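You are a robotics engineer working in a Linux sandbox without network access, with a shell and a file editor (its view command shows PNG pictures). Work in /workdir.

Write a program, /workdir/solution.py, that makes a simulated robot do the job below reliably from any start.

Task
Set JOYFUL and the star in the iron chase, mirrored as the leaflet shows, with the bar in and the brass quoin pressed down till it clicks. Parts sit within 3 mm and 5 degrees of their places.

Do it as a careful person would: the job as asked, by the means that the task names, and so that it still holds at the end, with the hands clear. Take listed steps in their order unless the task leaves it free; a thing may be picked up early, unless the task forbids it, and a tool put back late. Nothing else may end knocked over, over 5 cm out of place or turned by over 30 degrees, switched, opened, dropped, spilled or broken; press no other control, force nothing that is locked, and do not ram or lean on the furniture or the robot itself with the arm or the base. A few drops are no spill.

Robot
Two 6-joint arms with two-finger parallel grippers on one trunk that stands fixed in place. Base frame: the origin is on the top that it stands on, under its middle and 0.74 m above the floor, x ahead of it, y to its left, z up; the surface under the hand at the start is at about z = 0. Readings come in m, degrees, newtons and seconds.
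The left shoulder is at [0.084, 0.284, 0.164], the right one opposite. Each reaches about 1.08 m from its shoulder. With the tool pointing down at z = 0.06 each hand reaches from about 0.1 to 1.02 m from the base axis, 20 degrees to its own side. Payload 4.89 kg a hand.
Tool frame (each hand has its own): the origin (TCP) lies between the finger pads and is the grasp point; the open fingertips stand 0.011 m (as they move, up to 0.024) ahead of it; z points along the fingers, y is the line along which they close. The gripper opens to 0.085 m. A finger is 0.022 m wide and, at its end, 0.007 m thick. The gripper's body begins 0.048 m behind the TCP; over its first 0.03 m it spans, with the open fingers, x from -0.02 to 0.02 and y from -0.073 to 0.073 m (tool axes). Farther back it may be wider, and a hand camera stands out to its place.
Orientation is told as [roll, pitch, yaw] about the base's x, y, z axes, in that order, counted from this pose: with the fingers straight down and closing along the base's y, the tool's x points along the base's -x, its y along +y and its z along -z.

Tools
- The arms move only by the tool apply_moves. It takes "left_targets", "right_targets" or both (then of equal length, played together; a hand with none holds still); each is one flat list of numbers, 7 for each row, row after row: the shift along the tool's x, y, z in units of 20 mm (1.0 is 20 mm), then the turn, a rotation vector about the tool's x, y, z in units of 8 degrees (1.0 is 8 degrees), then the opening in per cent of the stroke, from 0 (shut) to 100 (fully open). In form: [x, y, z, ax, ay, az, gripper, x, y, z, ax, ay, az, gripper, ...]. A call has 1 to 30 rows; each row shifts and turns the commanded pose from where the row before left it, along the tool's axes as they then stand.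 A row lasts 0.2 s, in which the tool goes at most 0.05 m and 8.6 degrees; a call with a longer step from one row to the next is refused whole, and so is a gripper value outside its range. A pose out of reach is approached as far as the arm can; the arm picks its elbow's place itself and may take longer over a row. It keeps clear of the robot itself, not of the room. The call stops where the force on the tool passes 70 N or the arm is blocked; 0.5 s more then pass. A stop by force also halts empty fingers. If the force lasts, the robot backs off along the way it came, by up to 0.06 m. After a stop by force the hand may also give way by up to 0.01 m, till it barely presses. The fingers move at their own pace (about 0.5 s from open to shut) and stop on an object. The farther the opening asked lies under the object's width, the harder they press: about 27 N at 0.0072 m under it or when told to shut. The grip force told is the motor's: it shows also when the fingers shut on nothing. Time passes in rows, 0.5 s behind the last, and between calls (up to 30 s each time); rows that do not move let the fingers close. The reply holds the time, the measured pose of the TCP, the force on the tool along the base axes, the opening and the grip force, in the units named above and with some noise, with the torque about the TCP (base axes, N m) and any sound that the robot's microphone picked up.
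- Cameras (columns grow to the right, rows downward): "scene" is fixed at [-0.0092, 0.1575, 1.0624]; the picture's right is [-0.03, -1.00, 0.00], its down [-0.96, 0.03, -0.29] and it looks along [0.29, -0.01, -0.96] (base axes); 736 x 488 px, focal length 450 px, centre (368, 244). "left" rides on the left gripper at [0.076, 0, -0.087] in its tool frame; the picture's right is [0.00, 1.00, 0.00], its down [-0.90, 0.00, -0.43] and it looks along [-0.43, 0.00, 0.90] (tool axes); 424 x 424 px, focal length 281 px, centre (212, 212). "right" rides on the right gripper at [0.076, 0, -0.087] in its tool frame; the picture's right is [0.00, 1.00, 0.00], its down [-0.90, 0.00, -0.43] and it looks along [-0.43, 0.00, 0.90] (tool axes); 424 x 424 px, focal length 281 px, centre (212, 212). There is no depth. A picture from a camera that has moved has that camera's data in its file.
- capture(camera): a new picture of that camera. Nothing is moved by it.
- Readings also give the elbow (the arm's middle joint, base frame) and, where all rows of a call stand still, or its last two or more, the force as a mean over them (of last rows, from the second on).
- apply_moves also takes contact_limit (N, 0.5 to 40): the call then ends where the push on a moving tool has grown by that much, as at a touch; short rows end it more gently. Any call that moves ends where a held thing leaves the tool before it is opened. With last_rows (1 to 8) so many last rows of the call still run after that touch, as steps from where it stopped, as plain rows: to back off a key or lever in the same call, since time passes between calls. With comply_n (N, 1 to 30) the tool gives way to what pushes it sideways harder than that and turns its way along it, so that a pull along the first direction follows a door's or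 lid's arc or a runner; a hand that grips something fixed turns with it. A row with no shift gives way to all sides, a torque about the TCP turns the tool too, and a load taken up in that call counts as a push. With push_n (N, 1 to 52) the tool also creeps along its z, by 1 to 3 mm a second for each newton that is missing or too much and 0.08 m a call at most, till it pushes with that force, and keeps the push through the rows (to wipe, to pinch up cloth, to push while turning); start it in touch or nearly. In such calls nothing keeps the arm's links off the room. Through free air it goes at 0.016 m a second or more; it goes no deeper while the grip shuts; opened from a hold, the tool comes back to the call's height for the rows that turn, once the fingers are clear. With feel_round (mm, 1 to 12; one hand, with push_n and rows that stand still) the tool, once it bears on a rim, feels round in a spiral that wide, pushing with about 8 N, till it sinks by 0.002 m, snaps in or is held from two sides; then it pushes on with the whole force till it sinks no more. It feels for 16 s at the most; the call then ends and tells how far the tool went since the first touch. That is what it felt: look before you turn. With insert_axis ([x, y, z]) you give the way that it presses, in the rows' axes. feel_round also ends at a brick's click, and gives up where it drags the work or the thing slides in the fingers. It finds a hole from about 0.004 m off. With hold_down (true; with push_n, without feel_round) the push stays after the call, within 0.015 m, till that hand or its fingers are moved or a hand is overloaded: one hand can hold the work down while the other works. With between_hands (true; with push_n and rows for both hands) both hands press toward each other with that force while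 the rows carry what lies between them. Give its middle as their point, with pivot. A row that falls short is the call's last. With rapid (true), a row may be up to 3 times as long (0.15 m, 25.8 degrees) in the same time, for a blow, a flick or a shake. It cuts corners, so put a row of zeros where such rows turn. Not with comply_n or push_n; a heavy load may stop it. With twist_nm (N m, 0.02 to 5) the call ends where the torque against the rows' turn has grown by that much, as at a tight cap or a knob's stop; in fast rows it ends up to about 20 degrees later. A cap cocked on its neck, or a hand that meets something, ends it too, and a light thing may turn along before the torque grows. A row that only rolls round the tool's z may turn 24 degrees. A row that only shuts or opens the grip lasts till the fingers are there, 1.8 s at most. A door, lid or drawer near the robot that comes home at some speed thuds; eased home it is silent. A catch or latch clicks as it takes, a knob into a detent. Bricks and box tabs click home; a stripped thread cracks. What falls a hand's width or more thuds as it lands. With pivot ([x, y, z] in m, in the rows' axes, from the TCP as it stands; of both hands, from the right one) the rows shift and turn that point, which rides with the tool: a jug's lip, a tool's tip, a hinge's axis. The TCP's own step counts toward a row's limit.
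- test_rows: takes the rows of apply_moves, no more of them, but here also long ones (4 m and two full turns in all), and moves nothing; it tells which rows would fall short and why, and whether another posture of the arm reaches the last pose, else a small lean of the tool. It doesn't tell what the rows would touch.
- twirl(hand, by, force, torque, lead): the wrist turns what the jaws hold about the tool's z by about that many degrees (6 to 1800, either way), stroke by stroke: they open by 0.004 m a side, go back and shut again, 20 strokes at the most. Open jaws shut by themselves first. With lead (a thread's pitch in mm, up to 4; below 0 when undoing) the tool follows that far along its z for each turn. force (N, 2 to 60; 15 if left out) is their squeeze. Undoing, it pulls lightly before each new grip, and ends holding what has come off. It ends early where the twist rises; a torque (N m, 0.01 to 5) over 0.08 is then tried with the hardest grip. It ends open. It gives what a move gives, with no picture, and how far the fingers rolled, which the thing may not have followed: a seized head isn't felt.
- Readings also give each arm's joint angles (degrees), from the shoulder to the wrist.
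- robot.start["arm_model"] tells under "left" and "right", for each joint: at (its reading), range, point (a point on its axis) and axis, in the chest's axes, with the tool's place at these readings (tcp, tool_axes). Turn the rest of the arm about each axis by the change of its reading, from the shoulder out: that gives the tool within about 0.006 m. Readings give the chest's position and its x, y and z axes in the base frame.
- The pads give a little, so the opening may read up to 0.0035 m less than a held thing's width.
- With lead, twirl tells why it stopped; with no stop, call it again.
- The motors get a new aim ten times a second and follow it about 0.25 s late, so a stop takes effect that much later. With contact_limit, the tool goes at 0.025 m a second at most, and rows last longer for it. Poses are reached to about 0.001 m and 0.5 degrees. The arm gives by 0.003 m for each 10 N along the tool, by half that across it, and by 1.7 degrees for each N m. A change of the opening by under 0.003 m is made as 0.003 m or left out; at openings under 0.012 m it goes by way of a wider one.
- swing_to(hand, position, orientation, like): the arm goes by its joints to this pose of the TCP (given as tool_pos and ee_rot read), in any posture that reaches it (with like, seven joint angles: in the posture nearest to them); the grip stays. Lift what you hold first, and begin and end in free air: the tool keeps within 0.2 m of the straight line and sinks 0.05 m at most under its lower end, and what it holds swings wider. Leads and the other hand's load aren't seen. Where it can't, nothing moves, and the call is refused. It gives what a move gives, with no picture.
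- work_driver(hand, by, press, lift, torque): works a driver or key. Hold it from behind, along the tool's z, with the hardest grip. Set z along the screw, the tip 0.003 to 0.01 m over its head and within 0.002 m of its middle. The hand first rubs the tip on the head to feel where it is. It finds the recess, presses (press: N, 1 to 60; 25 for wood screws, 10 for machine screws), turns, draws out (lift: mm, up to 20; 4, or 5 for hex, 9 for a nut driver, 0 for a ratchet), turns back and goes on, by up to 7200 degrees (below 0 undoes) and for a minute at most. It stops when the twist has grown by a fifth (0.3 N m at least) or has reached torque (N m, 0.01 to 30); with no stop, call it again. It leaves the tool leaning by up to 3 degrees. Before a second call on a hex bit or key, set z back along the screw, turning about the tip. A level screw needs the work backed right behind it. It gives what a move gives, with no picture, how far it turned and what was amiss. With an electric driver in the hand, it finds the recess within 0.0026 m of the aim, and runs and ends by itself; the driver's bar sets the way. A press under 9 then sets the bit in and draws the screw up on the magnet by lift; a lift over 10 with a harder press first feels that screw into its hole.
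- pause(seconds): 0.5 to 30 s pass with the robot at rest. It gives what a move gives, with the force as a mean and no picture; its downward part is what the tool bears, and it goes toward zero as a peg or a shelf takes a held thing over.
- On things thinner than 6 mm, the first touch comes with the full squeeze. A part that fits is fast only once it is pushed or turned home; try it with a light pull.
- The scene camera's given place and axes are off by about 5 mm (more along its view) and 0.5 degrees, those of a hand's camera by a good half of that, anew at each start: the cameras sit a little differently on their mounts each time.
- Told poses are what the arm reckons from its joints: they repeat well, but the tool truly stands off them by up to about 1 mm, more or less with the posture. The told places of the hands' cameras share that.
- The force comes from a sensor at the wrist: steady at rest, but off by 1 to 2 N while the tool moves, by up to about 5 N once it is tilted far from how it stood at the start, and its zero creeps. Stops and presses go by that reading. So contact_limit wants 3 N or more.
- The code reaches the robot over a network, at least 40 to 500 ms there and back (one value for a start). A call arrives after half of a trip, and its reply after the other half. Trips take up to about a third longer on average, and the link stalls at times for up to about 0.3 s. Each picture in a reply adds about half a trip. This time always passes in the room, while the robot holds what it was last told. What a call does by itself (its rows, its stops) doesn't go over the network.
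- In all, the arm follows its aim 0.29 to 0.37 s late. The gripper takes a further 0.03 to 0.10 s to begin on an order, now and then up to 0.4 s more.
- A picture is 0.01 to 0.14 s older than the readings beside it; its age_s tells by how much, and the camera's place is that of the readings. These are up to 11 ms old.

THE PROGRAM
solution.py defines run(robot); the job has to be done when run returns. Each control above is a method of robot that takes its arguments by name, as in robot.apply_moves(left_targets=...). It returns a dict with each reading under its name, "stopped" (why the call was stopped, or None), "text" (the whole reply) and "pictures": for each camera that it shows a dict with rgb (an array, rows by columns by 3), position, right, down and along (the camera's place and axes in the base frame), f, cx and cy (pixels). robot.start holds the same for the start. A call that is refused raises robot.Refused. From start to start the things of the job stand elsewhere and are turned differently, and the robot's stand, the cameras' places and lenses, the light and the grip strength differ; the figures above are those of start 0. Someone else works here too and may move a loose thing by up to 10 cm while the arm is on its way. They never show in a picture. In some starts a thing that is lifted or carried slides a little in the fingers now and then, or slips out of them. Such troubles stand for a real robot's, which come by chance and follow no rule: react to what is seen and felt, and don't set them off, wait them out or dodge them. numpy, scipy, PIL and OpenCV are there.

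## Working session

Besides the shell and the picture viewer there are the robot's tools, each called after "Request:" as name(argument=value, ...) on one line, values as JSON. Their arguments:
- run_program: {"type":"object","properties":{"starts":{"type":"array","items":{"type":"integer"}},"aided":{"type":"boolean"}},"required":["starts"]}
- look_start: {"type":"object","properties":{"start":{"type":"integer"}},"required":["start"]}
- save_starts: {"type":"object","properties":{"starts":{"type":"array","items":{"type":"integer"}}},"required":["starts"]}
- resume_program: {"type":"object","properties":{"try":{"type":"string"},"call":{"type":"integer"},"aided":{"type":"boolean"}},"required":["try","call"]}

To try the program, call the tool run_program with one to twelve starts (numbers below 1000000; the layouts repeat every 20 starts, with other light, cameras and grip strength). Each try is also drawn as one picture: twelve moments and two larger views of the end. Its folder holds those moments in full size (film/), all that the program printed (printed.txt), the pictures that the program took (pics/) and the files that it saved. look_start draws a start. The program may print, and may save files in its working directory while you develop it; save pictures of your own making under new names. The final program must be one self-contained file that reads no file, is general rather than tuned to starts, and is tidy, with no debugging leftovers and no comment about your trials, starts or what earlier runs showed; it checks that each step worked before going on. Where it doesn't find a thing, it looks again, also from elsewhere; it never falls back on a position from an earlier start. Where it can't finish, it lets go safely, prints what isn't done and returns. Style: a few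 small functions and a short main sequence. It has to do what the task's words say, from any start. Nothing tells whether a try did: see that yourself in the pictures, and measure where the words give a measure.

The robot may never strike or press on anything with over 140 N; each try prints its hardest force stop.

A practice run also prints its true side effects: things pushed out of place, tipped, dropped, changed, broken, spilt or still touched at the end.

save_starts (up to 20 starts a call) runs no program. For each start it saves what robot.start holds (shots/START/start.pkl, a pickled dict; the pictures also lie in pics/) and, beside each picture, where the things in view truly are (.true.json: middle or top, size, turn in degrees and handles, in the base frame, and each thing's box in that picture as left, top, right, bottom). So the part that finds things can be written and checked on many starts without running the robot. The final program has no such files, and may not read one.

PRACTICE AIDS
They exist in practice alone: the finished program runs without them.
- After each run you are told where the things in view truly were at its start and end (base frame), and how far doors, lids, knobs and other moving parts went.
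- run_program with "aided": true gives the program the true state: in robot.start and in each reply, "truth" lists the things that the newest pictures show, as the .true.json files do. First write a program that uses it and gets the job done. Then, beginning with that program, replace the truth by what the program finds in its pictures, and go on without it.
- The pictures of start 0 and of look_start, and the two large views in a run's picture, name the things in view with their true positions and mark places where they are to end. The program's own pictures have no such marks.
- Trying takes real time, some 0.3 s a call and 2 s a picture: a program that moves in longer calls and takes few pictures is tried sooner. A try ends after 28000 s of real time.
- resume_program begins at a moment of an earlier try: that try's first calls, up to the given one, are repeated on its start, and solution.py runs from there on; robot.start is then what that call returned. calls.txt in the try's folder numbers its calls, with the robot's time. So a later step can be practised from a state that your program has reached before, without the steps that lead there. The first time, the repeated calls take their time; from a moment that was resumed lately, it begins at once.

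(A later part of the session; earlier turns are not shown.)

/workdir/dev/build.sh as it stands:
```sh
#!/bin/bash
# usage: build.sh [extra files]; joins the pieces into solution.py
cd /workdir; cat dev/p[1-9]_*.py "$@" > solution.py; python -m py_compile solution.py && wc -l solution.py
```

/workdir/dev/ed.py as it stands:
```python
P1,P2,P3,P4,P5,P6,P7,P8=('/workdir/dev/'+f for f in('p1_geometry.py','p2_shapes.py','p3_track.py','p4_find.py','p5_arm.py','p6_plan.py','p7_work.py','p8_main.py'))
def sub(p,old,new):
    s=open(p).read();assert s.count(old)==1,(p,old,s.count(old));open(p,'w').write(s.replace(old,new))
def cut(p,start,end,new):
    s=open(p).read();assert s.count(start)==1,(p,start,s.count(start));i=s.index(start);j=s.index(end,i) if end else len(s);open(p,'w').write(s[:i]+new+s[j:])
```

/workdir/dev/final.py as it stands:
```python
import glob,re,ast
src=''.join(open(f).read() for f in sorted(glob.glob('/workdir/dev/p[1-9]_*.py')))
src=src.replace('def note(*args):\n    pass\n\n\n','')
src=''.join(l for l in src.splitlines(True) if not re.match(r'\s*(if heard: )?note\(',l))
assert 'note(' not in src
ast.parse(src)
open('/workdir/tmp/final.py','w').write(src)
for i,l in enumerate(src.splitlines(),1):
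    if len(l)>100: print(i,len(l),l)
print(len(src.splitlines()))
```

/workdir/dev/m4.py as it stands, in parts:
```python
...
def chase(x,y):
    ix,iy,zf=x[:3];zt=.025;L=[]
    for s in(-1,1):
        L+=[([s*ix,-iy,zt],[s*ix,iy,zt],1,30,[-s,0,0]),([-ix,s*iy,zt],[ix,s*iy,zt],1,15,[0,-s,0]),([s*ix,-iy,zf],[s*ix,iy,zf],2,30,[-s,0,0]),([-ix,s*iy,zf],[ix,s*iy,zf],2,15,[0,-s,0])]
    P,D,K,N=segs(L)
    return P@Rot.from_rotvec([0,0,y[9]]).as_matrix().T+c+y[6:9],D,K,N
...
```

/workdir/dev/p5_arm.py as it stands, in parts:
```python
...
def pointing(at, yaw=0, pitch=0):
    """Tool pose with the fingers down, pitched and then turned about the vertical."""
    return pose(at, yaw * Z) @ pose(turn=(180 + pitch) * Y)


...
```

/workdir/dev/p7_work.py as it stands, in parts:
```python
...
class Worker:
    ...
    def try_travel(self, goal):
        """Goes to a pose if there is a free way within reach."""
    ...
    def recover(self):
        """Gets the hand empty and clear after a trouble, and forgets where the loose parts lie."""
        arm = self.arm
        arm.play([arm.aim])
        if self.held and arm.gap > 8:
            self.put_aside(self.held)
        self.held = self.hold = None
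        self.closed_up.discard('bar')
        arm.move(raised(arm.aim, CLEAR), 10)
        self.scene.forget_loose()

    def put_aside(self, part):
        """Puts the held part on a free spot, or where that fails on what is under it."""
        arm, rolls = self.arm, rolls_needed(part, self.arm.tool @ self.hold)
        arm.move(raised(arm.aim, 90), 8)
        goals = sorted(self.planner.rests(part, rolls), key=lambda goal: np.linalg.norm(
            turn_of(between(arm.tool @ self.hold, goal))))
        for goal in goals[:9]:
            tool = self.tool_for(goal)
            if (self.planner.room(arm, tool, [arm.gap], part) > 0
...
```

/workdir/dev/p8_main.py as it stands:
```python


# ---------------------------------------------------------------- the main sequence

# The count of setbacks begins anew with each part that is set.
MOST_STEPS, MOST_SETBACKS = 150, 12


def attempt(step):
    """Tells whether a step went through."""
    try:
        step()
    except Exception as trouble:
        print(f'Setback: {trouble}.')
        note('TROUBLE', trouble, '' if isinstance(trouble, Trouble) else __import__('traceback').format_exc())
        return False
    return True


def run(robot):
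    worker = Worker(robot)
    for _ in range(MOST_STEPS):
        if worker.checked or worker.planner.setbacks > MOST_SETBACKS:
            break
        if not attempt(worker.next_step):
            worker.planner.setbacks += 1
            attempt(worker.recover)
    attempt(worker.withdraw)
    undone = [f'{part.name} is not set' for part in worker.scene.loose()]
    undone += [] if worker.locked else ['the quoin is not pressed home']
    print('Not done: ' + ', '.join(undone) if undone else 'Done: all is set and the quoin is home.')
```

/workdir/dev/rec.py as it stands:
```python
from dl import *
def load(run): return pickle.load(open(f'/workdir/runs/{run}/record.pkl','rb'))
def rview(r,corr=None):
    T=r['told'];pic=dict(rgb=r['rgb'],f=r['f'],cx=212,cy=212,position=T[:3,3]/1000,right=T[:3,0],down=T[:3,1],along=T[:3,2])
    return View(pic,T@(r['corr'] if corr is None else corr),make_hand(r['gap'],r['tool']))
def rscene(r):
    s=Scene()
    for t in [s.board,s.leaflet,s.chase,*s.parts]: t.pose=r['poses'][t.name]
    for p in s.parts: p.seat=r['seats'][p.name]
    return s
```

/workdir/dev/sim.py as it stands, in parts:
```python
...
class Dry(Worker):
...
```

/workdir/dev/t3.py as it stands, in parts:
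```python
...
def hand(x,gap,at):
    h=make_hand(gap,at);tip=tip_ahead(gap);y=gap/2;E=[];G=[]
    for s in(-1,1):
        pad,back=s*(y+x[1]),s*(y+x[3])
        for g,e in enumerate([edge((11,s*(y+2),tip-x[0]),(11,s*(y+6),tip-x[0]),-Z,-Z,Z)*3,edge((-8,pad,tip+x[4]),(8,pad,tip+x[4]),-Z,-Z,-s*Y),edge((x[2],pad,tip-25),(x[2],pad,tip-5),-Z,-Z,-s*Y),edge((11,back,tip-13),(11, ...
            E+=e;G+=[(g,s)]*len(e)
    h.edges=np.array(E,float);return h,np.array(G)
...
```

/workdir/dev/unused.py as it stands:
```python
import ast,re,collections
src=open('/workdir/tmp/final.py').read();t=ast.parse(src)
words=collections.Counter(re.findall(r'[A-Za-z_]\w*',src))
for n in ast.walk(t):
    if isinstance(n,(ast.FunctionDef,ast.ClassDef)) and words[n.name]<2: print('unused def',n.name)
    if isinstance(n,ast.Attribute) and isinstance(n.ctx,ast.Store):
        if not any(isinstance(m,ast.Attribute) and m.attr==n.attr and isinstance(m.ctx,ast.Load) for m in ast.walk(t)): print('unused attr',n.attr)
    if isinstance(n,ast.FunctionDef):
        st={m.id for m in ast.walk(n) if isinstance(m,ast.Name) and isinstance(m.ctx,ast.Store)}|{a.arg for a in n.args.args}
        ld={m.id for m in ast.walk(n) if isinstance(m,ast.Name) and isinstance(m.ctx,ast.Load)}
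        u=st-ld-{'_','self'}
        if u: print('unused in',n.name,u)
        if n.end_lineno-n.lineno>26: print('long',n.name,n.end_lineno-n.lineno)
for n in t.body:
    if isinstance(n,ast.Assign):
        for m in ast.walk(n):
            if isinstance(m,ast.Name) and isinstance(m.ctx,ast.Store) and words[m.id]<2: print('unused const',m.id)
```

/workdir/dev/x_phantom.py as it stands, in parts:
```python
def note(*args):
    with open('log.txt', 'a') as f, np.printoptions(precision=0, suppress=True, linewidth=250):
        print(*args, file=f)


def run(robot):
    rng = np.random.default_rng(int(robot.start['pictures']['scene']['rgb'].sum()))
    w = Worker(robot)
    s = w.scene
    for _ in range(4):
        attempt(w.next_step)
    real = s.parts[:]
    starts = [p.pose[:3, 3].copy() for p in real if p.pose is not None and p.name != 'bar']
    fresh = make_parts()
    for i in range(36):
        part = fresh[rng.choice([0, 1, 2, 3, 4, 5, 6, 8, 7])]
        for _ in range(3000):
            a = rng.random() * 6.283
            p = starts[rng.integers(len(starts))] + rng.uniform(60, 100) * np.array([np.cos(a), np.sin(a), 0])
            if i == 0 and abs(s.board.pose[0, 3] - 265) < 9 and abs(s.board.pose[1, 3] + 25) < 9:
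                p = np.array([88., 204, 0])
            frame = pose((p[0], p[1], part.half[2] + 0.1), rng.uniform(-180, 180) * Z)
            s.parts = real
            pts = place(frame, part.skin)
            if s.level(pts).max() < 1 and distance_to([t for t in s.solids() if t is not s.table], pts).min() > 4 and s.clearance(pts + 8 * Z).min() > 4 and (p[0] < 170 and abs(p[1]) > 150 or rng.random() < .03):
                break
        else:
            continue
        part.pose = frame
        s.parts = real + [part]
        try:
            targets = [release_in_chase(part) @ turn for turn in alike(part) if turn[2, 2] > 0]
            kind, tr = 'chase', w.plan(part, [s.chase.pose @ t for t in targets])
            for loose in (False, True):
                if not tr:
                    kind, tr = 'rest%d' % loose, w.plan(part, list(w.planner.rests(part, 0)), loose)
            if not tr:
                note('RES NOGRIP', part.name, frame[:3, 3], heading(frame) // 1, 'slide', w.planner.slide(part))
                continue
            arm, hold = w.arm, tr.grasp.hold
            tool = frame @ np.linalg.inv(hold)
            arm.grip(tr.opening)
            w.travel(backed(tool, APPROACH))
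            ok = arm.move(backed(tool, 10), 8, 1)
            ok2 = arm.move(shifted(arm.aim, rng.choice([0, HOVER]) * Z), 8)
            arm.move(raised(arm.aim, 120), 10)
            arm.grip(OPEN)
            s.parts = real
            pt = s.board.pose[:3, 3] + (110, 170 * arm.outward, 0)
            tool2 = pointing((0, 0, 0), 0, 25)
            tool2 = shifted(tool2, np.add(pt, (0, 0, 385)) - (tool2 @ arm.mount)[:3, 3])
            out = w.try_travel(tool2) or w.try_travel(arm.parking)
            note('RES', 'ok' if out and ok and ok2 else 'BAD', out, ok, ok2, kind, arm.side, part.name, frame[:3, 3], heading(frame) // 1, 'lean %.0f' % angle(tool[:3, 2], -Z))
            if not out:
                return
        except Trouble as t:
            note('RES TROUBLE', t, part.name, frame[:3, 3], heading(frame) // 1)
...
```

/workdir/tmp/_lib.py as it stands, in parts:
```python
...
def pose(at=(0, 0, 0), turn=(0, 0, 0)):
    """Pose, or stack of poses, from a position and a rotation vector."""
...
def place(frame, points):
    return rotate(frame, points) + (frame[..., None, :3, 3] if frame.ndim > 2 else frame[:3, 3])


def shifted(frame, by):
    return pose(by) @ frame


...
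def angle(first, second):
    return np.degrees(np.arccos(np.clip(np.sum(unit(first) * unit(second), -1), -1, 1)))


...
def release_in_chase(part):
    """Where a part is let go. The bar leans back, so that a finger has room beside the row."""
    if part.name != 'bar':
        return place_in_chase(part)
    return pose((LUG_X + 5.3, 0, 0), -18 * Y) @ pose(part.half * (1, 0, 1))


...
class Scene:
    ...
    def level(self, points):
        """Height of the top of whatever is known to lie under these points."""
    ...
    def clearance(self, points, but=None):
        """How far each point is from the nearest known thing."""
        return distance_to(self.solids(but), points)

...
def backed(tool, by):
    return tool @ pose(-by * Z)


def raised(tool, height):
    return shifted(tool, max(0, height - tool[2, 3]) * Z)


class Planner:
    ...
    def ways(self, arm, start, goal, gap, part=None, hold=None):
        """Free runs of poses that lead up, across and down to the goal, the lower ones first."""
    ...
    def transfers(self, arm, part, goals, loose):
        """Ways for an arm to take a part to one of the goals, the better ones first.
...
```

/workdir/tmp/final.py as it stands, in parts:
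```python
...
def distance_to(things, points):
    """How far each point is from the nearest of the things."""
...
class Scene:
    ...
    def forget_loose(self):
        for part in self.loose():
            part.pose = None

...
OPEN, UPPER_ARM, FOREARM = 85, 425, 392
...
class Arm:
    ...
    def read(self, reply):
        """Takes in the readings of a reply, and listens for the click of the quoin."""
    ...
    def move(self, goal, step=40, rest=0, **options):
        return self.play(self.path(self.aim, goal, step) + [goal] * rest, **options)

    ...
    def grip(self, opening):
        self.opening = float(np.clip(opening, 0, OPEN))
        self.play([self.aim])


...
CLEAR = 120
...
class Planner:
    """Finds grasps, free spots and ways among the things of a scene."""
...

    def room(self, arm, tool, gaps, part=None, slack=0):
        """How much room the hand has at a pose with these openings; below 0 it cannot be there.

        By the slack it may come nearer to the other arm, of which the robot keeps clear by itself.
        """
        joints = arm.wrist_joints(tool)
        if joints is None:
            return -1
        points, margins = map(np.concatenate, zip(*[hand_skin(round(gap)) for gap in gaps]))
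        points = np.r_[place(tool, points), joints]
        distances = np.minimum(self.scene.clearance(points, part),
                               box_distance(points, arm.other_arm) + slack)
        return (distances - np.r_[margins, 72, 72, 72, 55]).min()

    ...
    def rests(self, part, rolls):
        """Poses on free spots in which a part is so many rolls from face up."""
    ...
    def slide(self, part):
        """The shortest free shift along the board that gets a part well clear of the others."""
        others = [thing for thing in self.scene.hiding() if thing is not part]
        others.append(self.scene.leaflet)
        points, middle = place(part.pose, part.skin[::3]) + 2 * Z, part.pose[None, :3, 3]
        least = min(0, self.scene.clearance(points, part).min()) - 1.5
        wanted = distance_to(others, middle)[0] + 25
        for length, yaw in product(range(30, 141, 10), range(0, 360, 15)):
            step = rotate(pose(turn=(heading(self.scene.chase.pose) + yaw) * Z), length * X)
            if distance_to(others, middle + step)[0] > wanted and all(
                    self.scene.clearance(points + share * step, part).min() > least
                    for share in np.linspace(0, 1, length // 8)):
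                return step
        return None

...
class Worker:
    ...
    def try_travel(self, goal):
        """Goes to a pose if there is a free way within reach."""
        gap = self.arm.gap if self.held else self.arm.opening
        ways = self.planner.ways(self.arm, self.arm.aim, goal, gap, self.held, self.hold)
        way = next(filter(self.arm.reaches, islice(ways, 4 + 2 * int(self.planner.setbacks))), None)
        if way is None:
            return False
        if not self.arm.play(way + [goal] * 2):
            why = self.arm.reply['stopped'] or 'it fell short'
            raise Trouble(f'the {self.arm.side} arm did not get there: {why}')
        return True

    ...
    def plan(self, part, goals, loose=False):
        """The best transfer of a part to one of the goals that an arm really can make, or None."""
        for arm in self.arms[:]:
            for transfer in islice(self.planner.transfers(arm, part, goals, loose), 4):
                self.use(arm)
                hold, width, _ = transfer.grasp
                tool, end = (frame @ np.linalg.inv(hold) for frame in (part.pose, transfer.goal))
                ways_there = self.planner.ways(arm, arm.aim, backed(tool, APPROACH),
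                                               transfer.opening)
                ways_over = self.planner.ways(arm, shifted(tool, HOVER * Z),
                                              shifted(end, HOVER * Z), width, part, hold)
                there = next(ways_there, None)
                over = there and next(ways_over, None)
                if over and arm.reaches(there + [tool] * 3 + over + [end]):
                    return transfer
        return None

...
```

```bash
cd /workdir/dev; export OMP_NUM_THREADS=1; cat > s5.py <<'EOF'
from sim import *
import sys,_lib
rng=np.random.default_rng(int(sys.argv[1]));t0=time.time();count=0;stuck=0
def way(w,arm,a,b): return next(w.planner.ways(arm,a,b,85),None) is not None
while time.time()-t0<float(sys.argv[2]):
    n=rng.choice([0,1,3,6,18]);w=Dry(n);s=w.scene;part=s.parts[rng.integers(7)]
    at=np.array([rng.uniform(20,110),rng.choice([-1,1])*rng.uniform(120,290)]);part.pose=None
    f=pose((at[0],at[1],part.half[2]+.1),rng.uniform(-180,180)*Z);pts=place(f,part.skin)
    if s.level(pts).max()>1 or s.clearance(pts+9*Z).min()<4:continue
    part.pose=f
    arm=w.arms[int(at[1]>0)]
    for tr in islice(w.planner.transfers(arm,part,[s.chase.pose@release_in_chase(part)],False),2):
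        tool=f@np.linalg.inv(tr.grasp.hold)
        if next(w.planner.ways(arm,arm.parking,backed(tool,45),tr.opening),None) is None: continue
        count+=1;a=raised(tool,120)
        if not way(w,arm,a,arm.parking):
            stuck+=1
            res=[]
            for b in [shifted(a,(x-a[0,3])*X) for x in (220,160)]+[pointing((260,a[1,3]/2,120)),pointing((260,a[1,3],120))]:
                res.append(int(way(w,arm,a,b))+int(way(w,arm,b,arm.parking))*2)
            print(n,arm.side,at.round(),round(angle(tool[:3,2],-Z)),res,flush=True)
print(count,stuck)
EOF
(python s5.py 1 200 > ../tmp/g1.txt 2>&1 & python s5.py 2 200 > ../tmp/g2.txt 2>&1; wait); cat ../tmp/g1.txt ../tmp/g2.txt
```

```text
1 right [  27. -266.] 45 [3, 3, 3, 2]
1 right [  27. -266.] 45 [3, 3, 3, 2]
6 right [  42. -132.] 0 [3, 3, 3, 3]
6 right [  42. -132.] 0 [3, 3, 3, 3]
6 right [  31. -181.] 15 [3, 3, 3, 3]
18 left [ 43. 169.] 15 [3, 3, 3, 2]
18 left [ 43. 169.] 15 [3, 3, 3, 3]
0 right [ 107. -248.] 30 [3, 3, 3, 3]
0 right [ 107. -248.] 30 [3, 3, 3, 3]
1 right [  25. -128.] 0 [3, 3, 3, 3]
1 right [  25. -128.] 0 [3, 3, 3, 3]
0 right [  62. -169.] 30 [3, 3, 3, 3]
18 right [  81. -195.] 30 [3, 3, 3, 3]
18 right [  81. -195.] 30 [3, 3, 3, 3]
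3 right [  48. -164.] 15 [3, 3, 3, 3]
3 right [  48. -164.] 15 [3, 3, 3, 3]
0 left [ 99. 255.] 30 [3, 3, 3, 3]
3 right [  57. -237.] 30 [3, 3, 3, 3]
1 right [  26. -132.] 0 [3, 3, 3, 3]
1 right [  26. -132.] 0 [3, 3, 3, 3]
3 right [  40. -179.] 15 [3, 3, 3, 3]
1 left [ 20. 249.] 30 [2, 2, 3, 2]
1 left [ 20. 249.] 30 [2, 2, 3, 2]
3 left [ 40. 205.] 30 [3, 3, 3, 3]
3 left [ 40. 205.] 30 [3, 3, 3, 3]
18 left [ 33. 194.] 15 [3, 3, 3, 3]
1 right [  27. -268.] 45 [3, 3, 3, 2]
1 right [  27. -268.] 45 [3, 3, 3, 3]
222 28
18 left [ 37. 129.] 0 [3, 3, 3, 3]
1 right [  37. -207.] 30 [3, 3, 3, 3]
1 right [  37. -207.] 30 [3, 3, 3, 3]
3 left [ 47. 282.] 45 [3, 3, 3, 3]
3 left [ 47. 282.] 45 [3, 3, 3, 3]
1 left [ 74. 159.] 15 [3, 3, 3, 3]
1 left [ 74. 159.] 15 [3, 3, 3, 3]
1 left [ 86. 171.] 30 [3, 3, 3, 3]
1 left [ 86. 171.] 30 [3, 3, 3, 3]
1 right [  40. -171.] 30 [3, 3, 3, 3]
0 left [ 22. 128.] 0 [3, 3, 3, 3]
0 left [ 22. 128.] 0 [3, 3, 3, 3]
18 right [  33. -198.] 30 [3, 3, 3, 3]
18 right [  33. -198.] 30 [3, 3, 3, 3]
3 right [  23. -183.] 15 [3, 3, 3, 3]
3 right [  23. -183.] 15 [3, 3, 3, 2]
18 left [ 60. 238.] 45 [3, 3, 3, 3]
18 left [ 60. 238.] 45 [3, 3, 3, 3]
1 left [ 37. 196.] 30 [3, 3, 3, 3]
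1 left [ 37. 196.] 30 [3, 3, 3, 3]
3 right [  53. -209.] 30 [3, 3, 3, 3]
3 right [  53. -209.] 30 [3, 3, 3, 3]
18 right [  45. -250.] 30 [2, 2, 2, 2]
18 right [  45. -250.] 30 [2, 2, 2, 2]
256 24
```

```bash
cd /workdir/dev; export OMP_NUM_THREADS=1; python - <<'EOF'
from ed import *
sub(P7,'''        arm.move(raised(arm.aim, CLEAR), 10)
        self.scene.forget_loose()
''','''        self.scene.forget_loose()
        self.get_clear()

    def get_clear(self):
        """Raises the hand. Close to the robot, where few ways lead on, it comes forward too."""
        self.arm.move(raised(self.arm.aim, CLEAR), 10)
        x, y, _ = self.arm.aim[:3, 3]
        if x < 130:
            self.try_travel(pointing((260, y / 2, CLEAR)))
''')
EOF
python final.py; grep -n "def recover" -A22 p7_work.py
python - <<'EOF'
s=open('/workdir/dev/x_phantom.py').read()
s=s.replace("            arm.move(raised(arm.aim, 120), 10)\n            arm.grip(OPEN)\n            s.parts = real\n","            s.parts = real\n            w.get_clear()\n            arm.grip(OPEN)\n")
s=s.replace("part = fresh[rng.choice([0, 1, 2, 3, 4, 5, 6, 8, 7])]","part = fresh[rng.choice([0, 1, 2, 3, 4, 5, 6, 8])]")
s=s.replace("p[0] < 170 and abs(p[1]) > 150 or rng.random() < .03","p[0] < 120 and abs(p[1]) > 120")
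open('/workdir/dev/x_phantom.py','w').write(s)
EOF
cd ..; bash dev/build.sh dev/x_phantom.py
```

```text
1900
432:    def recover(self):
433-        """Gets the hand empty and clear after a trouble, and forgets where the loose parts lie."""
434-        arm = self.arm
435-        arm.play([arm.aim])
436-        if self.held and arm.gap > 8:
437-            self.put_aside(self.held)
438-        self.held = self.hold = None
439-        self.closed_up.discard('bar')
440-        self.scene.forget_loose()
441-        self.get_clear()
442-
443-    def get_clear(self):
444-        """Raises the hand. Close to the robot, where few ways lead on, it comes forward too."""
445-        self.arm.move(raised(self.arm.aim, CLEAR), 10)
446-        x, y, _ = self.arm.aim[:3, 3]
447-        if x < 130:
448-            self.try_travel(pointing((260, y / 2, CLEAR)))
449-
450-    def put_aside(self, part):
451-        """Puts the held part on a free spot, or where that fails on what is under it."""
452-        arm, rolls = self.arm, rolls_needed(part, self.arm.tool @ self.hold)
453-        arm.move(raised(arm.aim, 90), 8)
454-        goals = sorted(self.planner.rests(part, rolls), key=lambda goal: np.linalg.norm(
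1985 solution.py
```

Request:
run_program(starts=[18,0,6,1])

```text
start 18: the program ran to its end; ended at 938 s after 545 calls; force stops 0; side effects: none; picture: runs/053_start18/film.png
truly, at the start (base frame, m): letter j block middle [0.298, 0.187, 0.02], turned -43.0 degrees; letter o block middle [0.133, -0.185, 0.017], turned -102.0 degrees; letter y block middle [0.158, 0.13, 0.02], turned -157.0 degrees; letter f block middle [0.274, -0.189, 0.02], turned 29.0 degrees; letter u block middle [0.327, 0.247, 0.017], turned 171.0 degrees; letter l block middle [0.297, -0.072, 0.02], turned 86.0 degrees; star block middle [0.326, 0.095, 0.02], turned 88.0 degrees; spacing bar middle [0.353, -0.025, 0.017], turned -90.0 degrees; brass quoin middle [0.383, 0.107, 0.019], turned -143.0 degrees; greeting in type leaflet middle [0.533, -0.061, 0.133], turned -90.0 degrees; envelope pack middle [0.57, 0.465, 0.01], turned -83.0 degrees; letterpress board middle [0.265, -0.025, 0.004], turned -90.0 degrees
truly, at the end (base frame, m): letter j block middle [0.298, 0.187, 0.02], turned -43.0 degrees; letter o block middle [0.133, -0.185, 0.017], turned -102.0 degrees; letter y block middle [0.158, 0.13, 0.02], turned -157.0 degrees; letter f block middle [0.274, -0.189, 0.02], turned 29.0 degrees; letter u block middle [0.327, 0.247, 0.017], turned 171.0 degrees; letter l block middle [0.297, -0.072, 0.02], turned 86.0 degrees; star block middle [0.326, 0.095, 0.02], turned 88.0 degrees; spacing bar middle [0.353, -0.025, 0.017], turned -90.0 degrees; brass quoin middle [0.383, 0.107, 0.019], turned -143.0 degrees; greeting in type leaflet middle [0.533, -0.061, 0.133], turned -90.0 degrees; letterpress board middle [0.265, -0.025, 0.004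], turned -90.0 degrees; iron chase middle [0.215, -0.025, 0.017], turned -90.0 degrees; jute twine middle [0.58, -0.455, 0.037], turned 90.0 degrees; envelope pack middle [0.57, 0.465, 0.01], turned -83.0 degrees

start 0: the program ran to its end; ended at 777 s after 483 calls; force stops 0; side effects: none; picture: runs/053_start0/film.png
truly, at the start (base frame, m): letter j block middle [0.296, 0.043, 0.02], turned 55.0 degrees; letter o block middle [0.399, -0.26, 0.016], turned -177.0 degrees; letter y block middle [0.138, 0.179, 0.018], turned -121.0 degrees; letter f block middle [0.249, -0.22, 0.02], turned -99.0 degrees; letter u block middle [0.265, 0.2, 0.02], turned -113.0 degrees; letter l block middle [0.364, 0.115, 0.02], turned -70.0 degrees; star block middle [0.28, 0.115, 0.02], turned -60.0 degrees; spacing bar middle [0.353, -0.025, 0.017], turned -90.0 degrees; brass quoin middle [0.319, -0.088, 0.019], turned 83.0 degrees; greeting in type leaflet middle [0.54, 0.027, 0.133], turned -94.0 degrees; envelope pack middle [0.57, 0.465, 0.01], turned -83.0 degrees; letterpress board middle [0.265, -0.025, 0.004], turned -90.0 degrees
truly, at the end (base frame, m): letter j block middle [0.296, 0.043, 0.02], turned 55.0 degrees; letter o block middle [0.399, -0.26, 0.016], turned -177.0 degrees; letter y block middle [0.138, 0.179, 0.018], turned -121.0 degrees; letter f block middle [0.249, -0.22, 0.02], turned -99.0 degrees; letter u block middle [0.265, 0.2, 0.02], turned -113.0 degrees; letter l block middle [0.364, 0.115, 0.02], turned -70.0 degrees; star block middle [0.28, 0.115, 0.02], turned -60.0 degrees; spacing bar middle [0.353, -0.025, 0.017], turned -90.0 degrees; brass quoin middle [0.319, -0.088, 0.019], turned 83.0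 degrees; greeting in type leaflet middle [0.54, 0.027, 0.133], turned -94.0 degrees; letterpress board middle [0.265, -0.025, 0.004], turned -90.0 degrees; iron chase middle [0.215, -0.025, 0.017], turned -90.0 degrees; jute twine middle [0.58, -0.455, 0.037], turned 90.0 degrees

start 6: the program ran to its end; ended at 1004 s after 488 calls; force stops 0; side effects: none; picture: runs/053_start6/film.png
truly, at the start (base frame, m): letter j block middle [0.254, 0.077, 0.02], turned 162.0 degrees; letter o block middle [0.116, -0.261, 0.02], turned -14.0 degrees; letter y block middle [0.232, 0.163, 0.02], turned -35.0 degrees; letter f block middle [0.344, -0.29, 0.017], turned 86.0 degrees; letter u block middle [0.14, 0.171, 0.02], turned -132.0 degrees; letter l block middle [0.254, -0.233, 0.02], turned -155.0 degrees; star block middle [0.25, 0.01, 0.02], turned -93.0 degrees; spacing bar middle [0.303, -0.075, 0.017], turned -90.0 degrees; brass quoin middle [0.251, -0.075, 0.019], turned -90.0 degrees; envelope pack middle [0.52, 0.415, 0.01], turned -83.0 degrees; greeting in type leaflet middle [0.483, 0.053, 0.133], turned -94.0 degrees; letterpress board middle [0.215, -0.075, 0.004], turned -90.0 degrees
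truly, at the end (base frame, m): letter j block middle [0.254, 0.077, 0.02], turned 162.0 degrees; letter o block middle [0.116, -0.261, 0.02], turned -14.0 degrees; letter y block middle [0.232, 0.163, 0.02], turned -35.0 degrees; letter f block middle [0.344, -0.29, 0.017], turned 86.0 degrees; letter u block middle [0.14, 0.171, 0.02], turned -132.0 degrees; letter l block middle [0.254, -0.233, 0.02], turned -155.0 degrees; star block middle [0.25, 0.01, 0.02], turned -93.0 degrees; spacing bar middle [0.303, -0.075, 0.017], turned -90.0 degrees; brass quoin middle [0.251, -0.075, 0.019], turned -90.0 degrees; greeting in type leaflet middle [0.483, 0.053, 0.133], turned -94.0 degrees; letterpress board middle [0.215, -0.075, 0.004], turned -90.0 degrees; iron chase middle [0.165, -0.075, 0.017], turned -90.0 degrees

start 1: the program ran to its end; ended at 846 s after 495 calls; force stops 0; side effects: none; picture: runs/053_start1/film.png
truly, at the start (base frame, m): letter j block middle [0.366, 0.07, 0.02], turned 32.0 degrees; letter o block middle [0.227, -0.286, 0.02], turned -90.0 degrees; letter y block middle [0.139, 0.092, 0.018], turned -123.0 degrees; letter f block middle [0.322, -0.321, 0.02], turned 59.0 degrees; letter u block middle [0.135, 0.029, 0.017], turned 80.0 degrees; letter l block middle [0.362, -0.242, 0.02], turned 66.0 degrees; star block middle [0.308, 0.01, 0.02], turned 107.0 degrees; spacing bar middle [0.329, -0.125, 0.017], turned -61.0 degrees; brass quoin middle [0.358, 0.01, 0.019], turned 80.0 degrees; greeting in type leaflet middle [0.538, -0.1, 0.133], turned -95.0 degrees; envelope pack middle [0.57, 0.365, 0.01], turned -83.0 degrees
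truly, at the end (base frame, m): letter j block middle [0.366, 0.07, 0.02], turned 32.0 degrees; letter o block middle [0.227, -0.286, 0.02], turned -90.0 degrees; letter y block middle [0.139, 0.092, 0.018], turned -123.0 degrees; letter f block middle [0.322, -0.321, 0.02], turned 59.0 degrees; letter u block middle [0.135, 0.029, 0.017], turned 80.0 degrees; letter l block middle [0.362, -0.242, 0.02], turned 66.0 degrees; star block middle [0.308, 0.01, 0.02], turned 107.0 degrees; spacing bar middle [0.329, -0.125, 0.017], turned -61.0 degrees; brass quoin middle [0.358, 0.01, 0.019], turned 80.0 degrees; greeting in type leaflet middle [0.538, -0.1, 0.133], turned -95.0 degrees; letterpress board middle [0.265, -0.125, 0.004], turned -90.0 degrees; iron chase middle [0.215, -0.125, 0.017], turned -90.0 degrees; envelope pack middle [0.57, 0.365, 0.01], turned -83.0 degrees
```

```bash
cd /workdir; for d in runs/053_*; do echo "== $d: $(grep -c 'RES ok' $d/log.txt) ok; rejected $(grep -c 'plan rejected' $d/log.txt); noway $(grep -c 'no way' $d/log.txt)"; grep -E "RES|SHORT" $d/log.txt | grep -v 'RES ok'; done
```

```text
== runs/053_start0: 33 ok; rejected 40; noway 0
RES NOGRIP quoin [ 96. 228.  11.] 82.0 slide [-8. 29.  0.]
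RES NOGRIP L [ 87. 224.  11.] -117.0 slide [-15.  26.   0.]
RES NOGRIP star [ 89. 241.  11.] -11.0 slide [-8. 29.  0.]
== runs/053_start1: 36 ok; rejected 3; noway 0
== runs/053_start18: 35 ok; rejected 28; noway 0
RES NOGRIP O [  79. -265.   11.] -149.0 slide [-26. -15.   0.]
SHORT [ 4.  0. -4.] [ 1.  0. -0.] []
== runs/053_start6: 25 ok; rejected 152; noway 1
RES NOGRIP U [  36. -254.   11.] -88.0 slide [-21.  21.   0.]
RES NOGRIP star [  21. -265.   11.] -124.0 slide [-21.  21.   0.]
RES NOGRIP quoin [  36. -304.   11.] 93.0 slide [-30.  -0.   0.]
RES NOGRIP F [ 98. 252.  11.] 143.0 slide [-0. 30.  0.]
RES NOGRIP U [  50. -273.   11.] -136.0 slide [-26.  15.   0.]
RES NOGRIP O [  51. -309.   11.] -130.0 slide [-30.  -0.   0.]
RES NOGRIP quoin [  33. -243.   11.] 82.0 slide [-21.  21.   0.]
RES NOGRIP J [  48. -258.   11.] -134.0 slide [-21.  21.   0.]
RES NOGRIP J [  21. -265.   11.] 134.0 slide [-21.  21.   0.]
RES NOGRIP star [  22. -278.   11.] -58.0 slide [-26.  15.   0.]
RES NOGRIP Y [106. 243.  11.] -41.0 slide [-0. 30.  0.]
```

```bash
cd /workdir/dev; export OMP_NUM_THREADS=1; python - <<'EOF'
from ed import *
sub(P7,"way = next(filter(self.arm.reaches, islice(ways, 4 + 2 * int(self.planner.setbacks))), None)","way = next(filter(self.arm.reaches, self.planner.best(ways)), None)")
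sub(P7,"for transfer in islice(self.planner.transfers(arm, part, goals, loose), 4):","for transfer in self.planner.best(self.planner.transfers(arm, part, goals, loose)):")
sub(P6,'''    def room(self, arm, tool, gaps, part=None, slack=0):
''','''    def best(self, options):
        """The first few options, and the more of them the more setbacks there have been."""
        return islice(options, 4 + 3 * int(self.setbacks))

    def room(self, arm, tool, gaps, part=None, slack=0):
''')
sub(P6,'''        """The shortest free shift along the board that gets a part well clear of the others."""
''','''        """The shortest free shift that gets a crowded part well clear of the others, or None."""
''')
sub(P6,'''        least = min(0, self.scene.clearance(points, part).min()) - 1.5
''','''        if distance_to(others, points).min() > 40:
            return None
        least = min(0, self.scene.clearance(points, part).min()) - 1.5
''')
s=open('/workdir/dev/x_phantom.py').read()
s=s.replace("    for i in range(36):\n","""    CASES = {0: [('quoin', 96, 228, 82), ('L', 87, 224, -117), ('star', 89, 241, -11), ('U', 108, 254, 138)], 18: [('O', 79, -265, -149), ('J', 76, -237, 43), ('star', 39, -220, -104)],
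             6: [('U', 36, -254, -88), ('F', 98, 252, 143), ('O', 50, -273, -136), ('O', 51, -309, -130), ('O', 48, -258, -134), ('O', 21, -265, 134), ('U', 106, 243, -41), ('U', 80, 224, 144), ('O', 59, -225, -66)]}
    cases = CASES[6 if s.board.pose[0, 3] < 240 else 18 if real[1].pose[0, 3] < 200 else 0]
    for i, (name, x, y, yaw) in enumerate(cases):
""")
i=s.index("        part = fresh[rng"); j=s.index("        part.pose = frame")
s=s[:i]+"        part = [p for p in fresh if p.name == name][0]\n        frame = pose((x, y, part.half[2] + .1), yaw * Z)\n"+s[j:]
i=s.index("            kind, tr = 'chase'"); j=s.index("            if not tr:\n                note('RES NOGRIP")
s=s[:i]+"""            for w.planner.setbacks in (0, 1, 2, 4, 7):
                kind, tr = 'chase', w.plan(part, [s.chase.pose @ t for t in targets])
                for loose in (False, True):
                    if not tr:
                        kind, tr = 'rest%d' % loose, w.plan(part, list(w.planner.rests(part, 0)), loose)
                if tr:
                    kind += '@%d' % w.planner.setbacks
                    break
"""+s[j:]
open('/workdir/dev/x_ph3.py','w').write(s)
EOF
python final.py; cd ..; bash dev/build.sh dev/x_ph3.py
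```

```text
1906
1987 solution.py
```

Request:
run_program(starts=[18,0,6])

```text
start 18: the program ran to its end; ended at 298 s after 147 calls; force stops 0; side effects: none; picture: runs/054_start18/film.png
truly, at the start (base frame, m): letter j block middle [0.298, 0.187, 0.02], turned -43.0 degrees; letter o block middle [0.133, -0.185, 0.017], turned -102.0 degrees; letter y block middle [0.158, 0.13, 0.02], turned -157.0 degrees; letter f block middle [0.274, -0.189, 0.02], turned 29.0 degrees; letter u block middle [0.327, 0.247, 0.017], turned 171.0 degrees; letter l block middle [0.297, -0.072, 0.02], turned 86.0 degrees; star block middle [0.326, 0.095, 0.02], turned 88.0 degrees; spacing bar middle [0.353, -0.025, 0.017], turned -90.0 degrees; brass quoin middle [0.383, 0.107, 0.019], turned -143.0 degrees; greeting in type leaflet middle [0.533, -0.061, 0.133], turned -90.0 degrees; envelope pack middle [0.57, 0.465, 0.01], turned -83.0 degrees; letterpress board middle [0.265, -0.025, 0.004], turned -90.0 degrees
truly, at the end (base frame, m): letter j block middle [0.298, 0.187, 0.02], turned -43.0 degrees; letter o block middle [0.133, -0.185, 0.017], turned -102.0 degrees; letter y block middle [0.158, 0.13, 0.02], turned -157.0 degrees; letter f block middle [0.274, -0.189, 0.02], turned 29.0 degrees; letter u block middle [0.327, 0.247, 0.017], turned 171.0 degrees; letter l block middle [0.297, -0.072, 0.02], turned 86.0 degrees; star block middle [0.326, 0.095, 0.02], turned 88.0 degrees; spacing bar middle [0.353, -0.025, 0.017], turned -90.0 degrees; brass quoin middle [0.383, 0.107, 0.019], turned -143.0 degrees; greeting in type leaflet middle [0.533, -0.061, 0.133], turned -90.0 degrees; letterpress board middle [0.265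, -0.025, 0.004], turned -90.0 degrees; iron chase middle [0.215, -0.025, 0.017], turned -90.0 degrees; jute twine middle [0.58, -0.455, 0.037], turned 90.0 degrees

start 0: the program ran to its end; ended at 370 s after 242 calls; force stops 0; side effects: none; picture: runs/054_start0/film.png
truly, at the start (base frame, m): letter j block middle [0.296, 0.043, 0.02], turned 55.0 degrees; letter o block middle [0.399, -0.26, 0.016], turned -177.0 degrees; letter y block middle [0.138, 0.179, 0.018], turned -121.0 degrees; letter f block middle [0.249, -0.22, 0.02], turned -99.0 degrees; letter u block middle [0.265, 0.2, 0.02], turned -113.0 degrees; letter l block middle [0.364, 0.115, 0.02], turned -70.0 degrees; star block middle [0.28, 0.115, 0.02], turned -60.0 degrees; spacing bar middle [0.353, -0.025, 0.017], turned -90.0 degrees; brass quoin middle [0.319, -0.088, 0.019], turned 83.0 degrees; greeting in type leaflet middle [0.54, 0.027, 0.133], turned -94.0 degrees; envelope pack middle [0.57, 0.465, 0.01], turned -83.0 degrees; letterpress board middle [0.265, -0.025, 0.004], turned -90.0 degrees
truly, at the end (base frame, m): letter j block middle [0.296, 0.043, 0.02], turned 55.0 degrees; letter o block middle [0.399, -0.26, 0.016], turned -177.0 degrees; letter y block middle [0.138, 0.179, 0.018], turned -121.0 degrees; letter f block middle [0.249, -0.22, 0.02], turned -99.0 degrees; letter u block middle [0.265, 0.2, 0.02], turned -113.0 degrees; letter l block middle [0.364, 0.115, 0.02], turned -70.0 degrees; star block middle [0.28, 0.115, 0.02], turned -60.0 degrees; spacing bar middle [0.353, -0.025, 0.017], turned -90.0 degrees; brass quoin middle [0.319, -0.088, 0.019], turned 83.0 degrees; greeting in type leaflet middle [0.54,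 0.027, 0.133], turned -94.0 degrees; letterpress board middle [0.265, -0.025, 0.004], turned -90.0 degrees; iron chase middle [0.215, -0.025, 0.017], turned -90.0 degrees; jute twine middle [0.58, -0.455, 0.037], turned 90.0 degrees

start 6: the program ran to its end; ended at 711 s after 458 calls; force stops 0; side effects: none; picture: runs/054_start6/film.png
truly, at the start (base frame, m): letter j block middle [0.254, 0.077, 0.02], turned 162.0 degrees; letter o block middle [0.116, -0.261, 0.02], turned -14.0 degrees; letter y block middle [0.232, 0.163, 0.02], turned -35.0 degrees; letter f block middle [0.344, -0.29, 0.017], turned 86.0 degrees; letter u block middle [0.14, 0.171, 0.02], turned -132.0 degrees; letter l block middle [0.254, -0.233, 0.02], turned -155.0 degrees; star block middle [0.25, 0.01, 0.02], turned -93.0 degrees; spacing bar middle [0.303, -0.075, 0.017], turned -90.0 degrees; brass quoin middle [0.251, -0.075, 0.019], turned -90.0 degrees; envelope pack middle [0.52, 0.415, 0.01], turned -83.0 degrees; greeting in type leaflet middle [0.483, 0.053, 0.133], turned -94.0 degrees; letterpress board middle [0.215, -0.075, 0.004], turned -90.0 degrees
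truly, at the end (base frame, m): letter j block middle [0.254, 0.077, 0.02], turned 162.0 degrees; letter o block middle [0.194, -0.268, 0.02], turned -17.0 degrees; letter y block middle [0.232, 0.163, 0.02], turned -35.0 degrees; letter f block middle [0.344, -0.29, 0.017], turned 86.0 degrees; letter u block middle [0.14, 0.171, 0.02], turned -132.0 degrees; letter l block middle [0.254, -0.233, 0.02], turned -155.0 degrees; star block middle [0.25, 0.01, 0.02], turned -93.0 degrees; spacing bar middle [0.303, -0.075, 0.017], turned -90.0 degrees; brass quoin middle [0.251, -0.075, 0.019], turned -90.0 degrees; letterpress board middle [0.215, -0.075, 0.004], turned -90.0 degrees; iron chase middle [0.165, -0.075, 0.017], turned -90.0 degrees; greeting in type leaflet middle [0.483, 0.053, 0.133], turned -94.0 degrees; jute twine middle [0.53, -0.505, 0.037], turned 90.0 degrees
```

```bash
cd /workdir; for d in runs/054_*; do echo "== $d"; grep -E "RES|SHORT" $d/log.txt; done
```

```text
== runs/054_start0
RES ok True True True chase@0 left quoin [ 96. 228.  11.] 82.0 lean 15
RES ok True True True chase@4 left L [ 87. 224.  11.] -117.0 lean 30
RES ok True True True rest1@2 left star [ 89. 241.  11.] -11.0 lean 30
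RES ok True True True rest1@2 left U [108. 254.  11.] 138.0 lean 30
== runs/054_start18
RES ok True True True chase@2 right O [  79. -265.   11.] -149.0 lean 45
RES ok True True True chase@0 right J [  76. -237.   11.] 43.0 lean 30
RES ok True True True rest1@4 right star [  39. -220.   11.] -104.0 lean 31
== runs/054_start6
RES ok True True True rest0@1 right U [  36. -254.   11.] -88.0 lean 30
RES ok True True True rest1@2 left F [ 98. 252.  11.] 143.0 lean 30
RES ok True True True rest0@4 right O [  50. -273.   11.] -136.0 lean 45
RES ok True True True rest1@4 right O [  51. -309.   11.] -130.0 lean 46
RES ok True True True rest0@0 right O [  48. -258.   11.] -134.0 lean 45
RES ok True True True chase@0 right O [  21. -265.   11.] 134.0 lean 45
RES ok True True True chase@1 left U [106. 243.  11.] -41.0 lean 30
RES ok True True True rest1@2 left U [ 80. 224.  11.] 144.0 lean 15
RES ok True True True rest1@0 right O [  59. -225.   11.] -66.0 lean 15
```

```bash
cd /workdir/dev; export OMP_NUM_THREADS=1; python final.py; python unused.py; cd ..; cp tmp/final.py solution.py; cp tmp/final.py tmp/solution_055.py; mkdir -p dev/bak9; cp dev/p[1-9]_*.py dev/bak9/; diff tmp/solution_047.py solution.py
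```

```text
1906
long match_edges 29
long rectangles 31
long likeness 27
unused def run
long transfers 27
long close_up 33
1079c1079,1081
< OPEN = 85
---
> OPEN, UPPER_ARM, FOREARM = 85, 425, 392
> # How far to the side an elbow may swing out. A wall may stand just beyond the robot.
> ELBOW_ROOM = 595
1132a1135,1141
>     def elbow(self, span, across):
>         """Where the elbow is when the forearm ends at this span from the shoulder."""
>         length = np.linalg.norm(span)
>         along = (UPPER_ARM ** 2 - FOREARM ** 2 + length ** 2) / (2 * length)
>         up = np.sqrt(UPPER_ARM ** 2 - along ** 2) * np.cross(span, across)
>         return self.shoulder + (along * span + up) / length
> 
1136a1146
>         span = elbow_side - self.shoulder
1138,1139c1148,1149
<                 or not 160 < np.linalg.norm(elbow_side - self.shoulder) < 795
<                 or abs(across @ tool[:3, 2]) > 0.9):
---
>                 or not 160 < np.linalg.norm(span) < 795 or abs(across @ tool[:3, 2]) > 0.9
>                 or abs(self.elbow(span, across)[1]) > ELBOW_ROOM):
1218a1229,1230
> # The height at which a hand is clear of all that lies on the table.
> CLEAR = 120
1274,1275c1286,1294
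<     def room(self, arm, tool, gaps, part=None):
<         """How much room the hand has at a pose with these openings; below 0 it cannot be there."""
---
>     def best(self, options):
>         """The first few options, and the more of them the more setbacks there have been."""
>         return islice(options, 4 + 3 * int(self.setbacks))
> 
>     def room(self, arm, tool, gaps, part=None, slack=0):
>         """How much room the hand has at a pose with these openings; below 0 it cannot be there.
> 
>         By the slack it may come nearer to the other arm, of which the robot keeps clear by itself.
>         """
1282c1301
<                                box_distance(points, arm.other_arm))
---
>                                box_distance(points, arm.other_arm) + slack)
1288c1307,1308
<             return self.room(arm, tool, [gap], part) > 3 and (
---
>             slack = max(0, 100 - np.linalg.norm((tool - start)[:3, 3]))
>             return self.room(arm, tool, [gap], part, slack) > 3 and (
1329c1349
<         """The shortest free shift along the board that gets a part well clear of the others."""
---
>         """The shortest free shift that gets a crowded part well clear of the others, or None."""
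1332a1353,1354
>         if distance_to(others, points).min() > 40:
>             return None
1373a1396,1397
>         if arm.wrist_joints(raised(tool, CLEAR)) is None:
>             return width, -1
1410c1434
<         way = next(filter(self.arm.reaches, islice(ways, 4)), None)
---
>         way = next(filter(self.arm.reaches, self.planner.best(ways)), None)
1514c1538
<             for transfer in islice(self.planner.transfers(arm, part, goals, loose), 4):
---
>             for transfer in self.planner.best(self.planner.transfers(arm, part, goals, loose)):
1800d1823
<         arm.move(raised(arm.aim, 120), 10)
1801a1825,1832
>         self.get_clear()
> 
>     def get_clear(self):
>         """Raises the hand. Close to the robot, where few ways lead on, it comes forward too."""
>         self.arm.move(raised(self.arm.aim, CLEAR), 10)
>         x, y, _ = self.arm.aim[:3, 3]
>         if x < 130:
>             self.try_travel(pointing((260, y / 2, CLEAR)))
```

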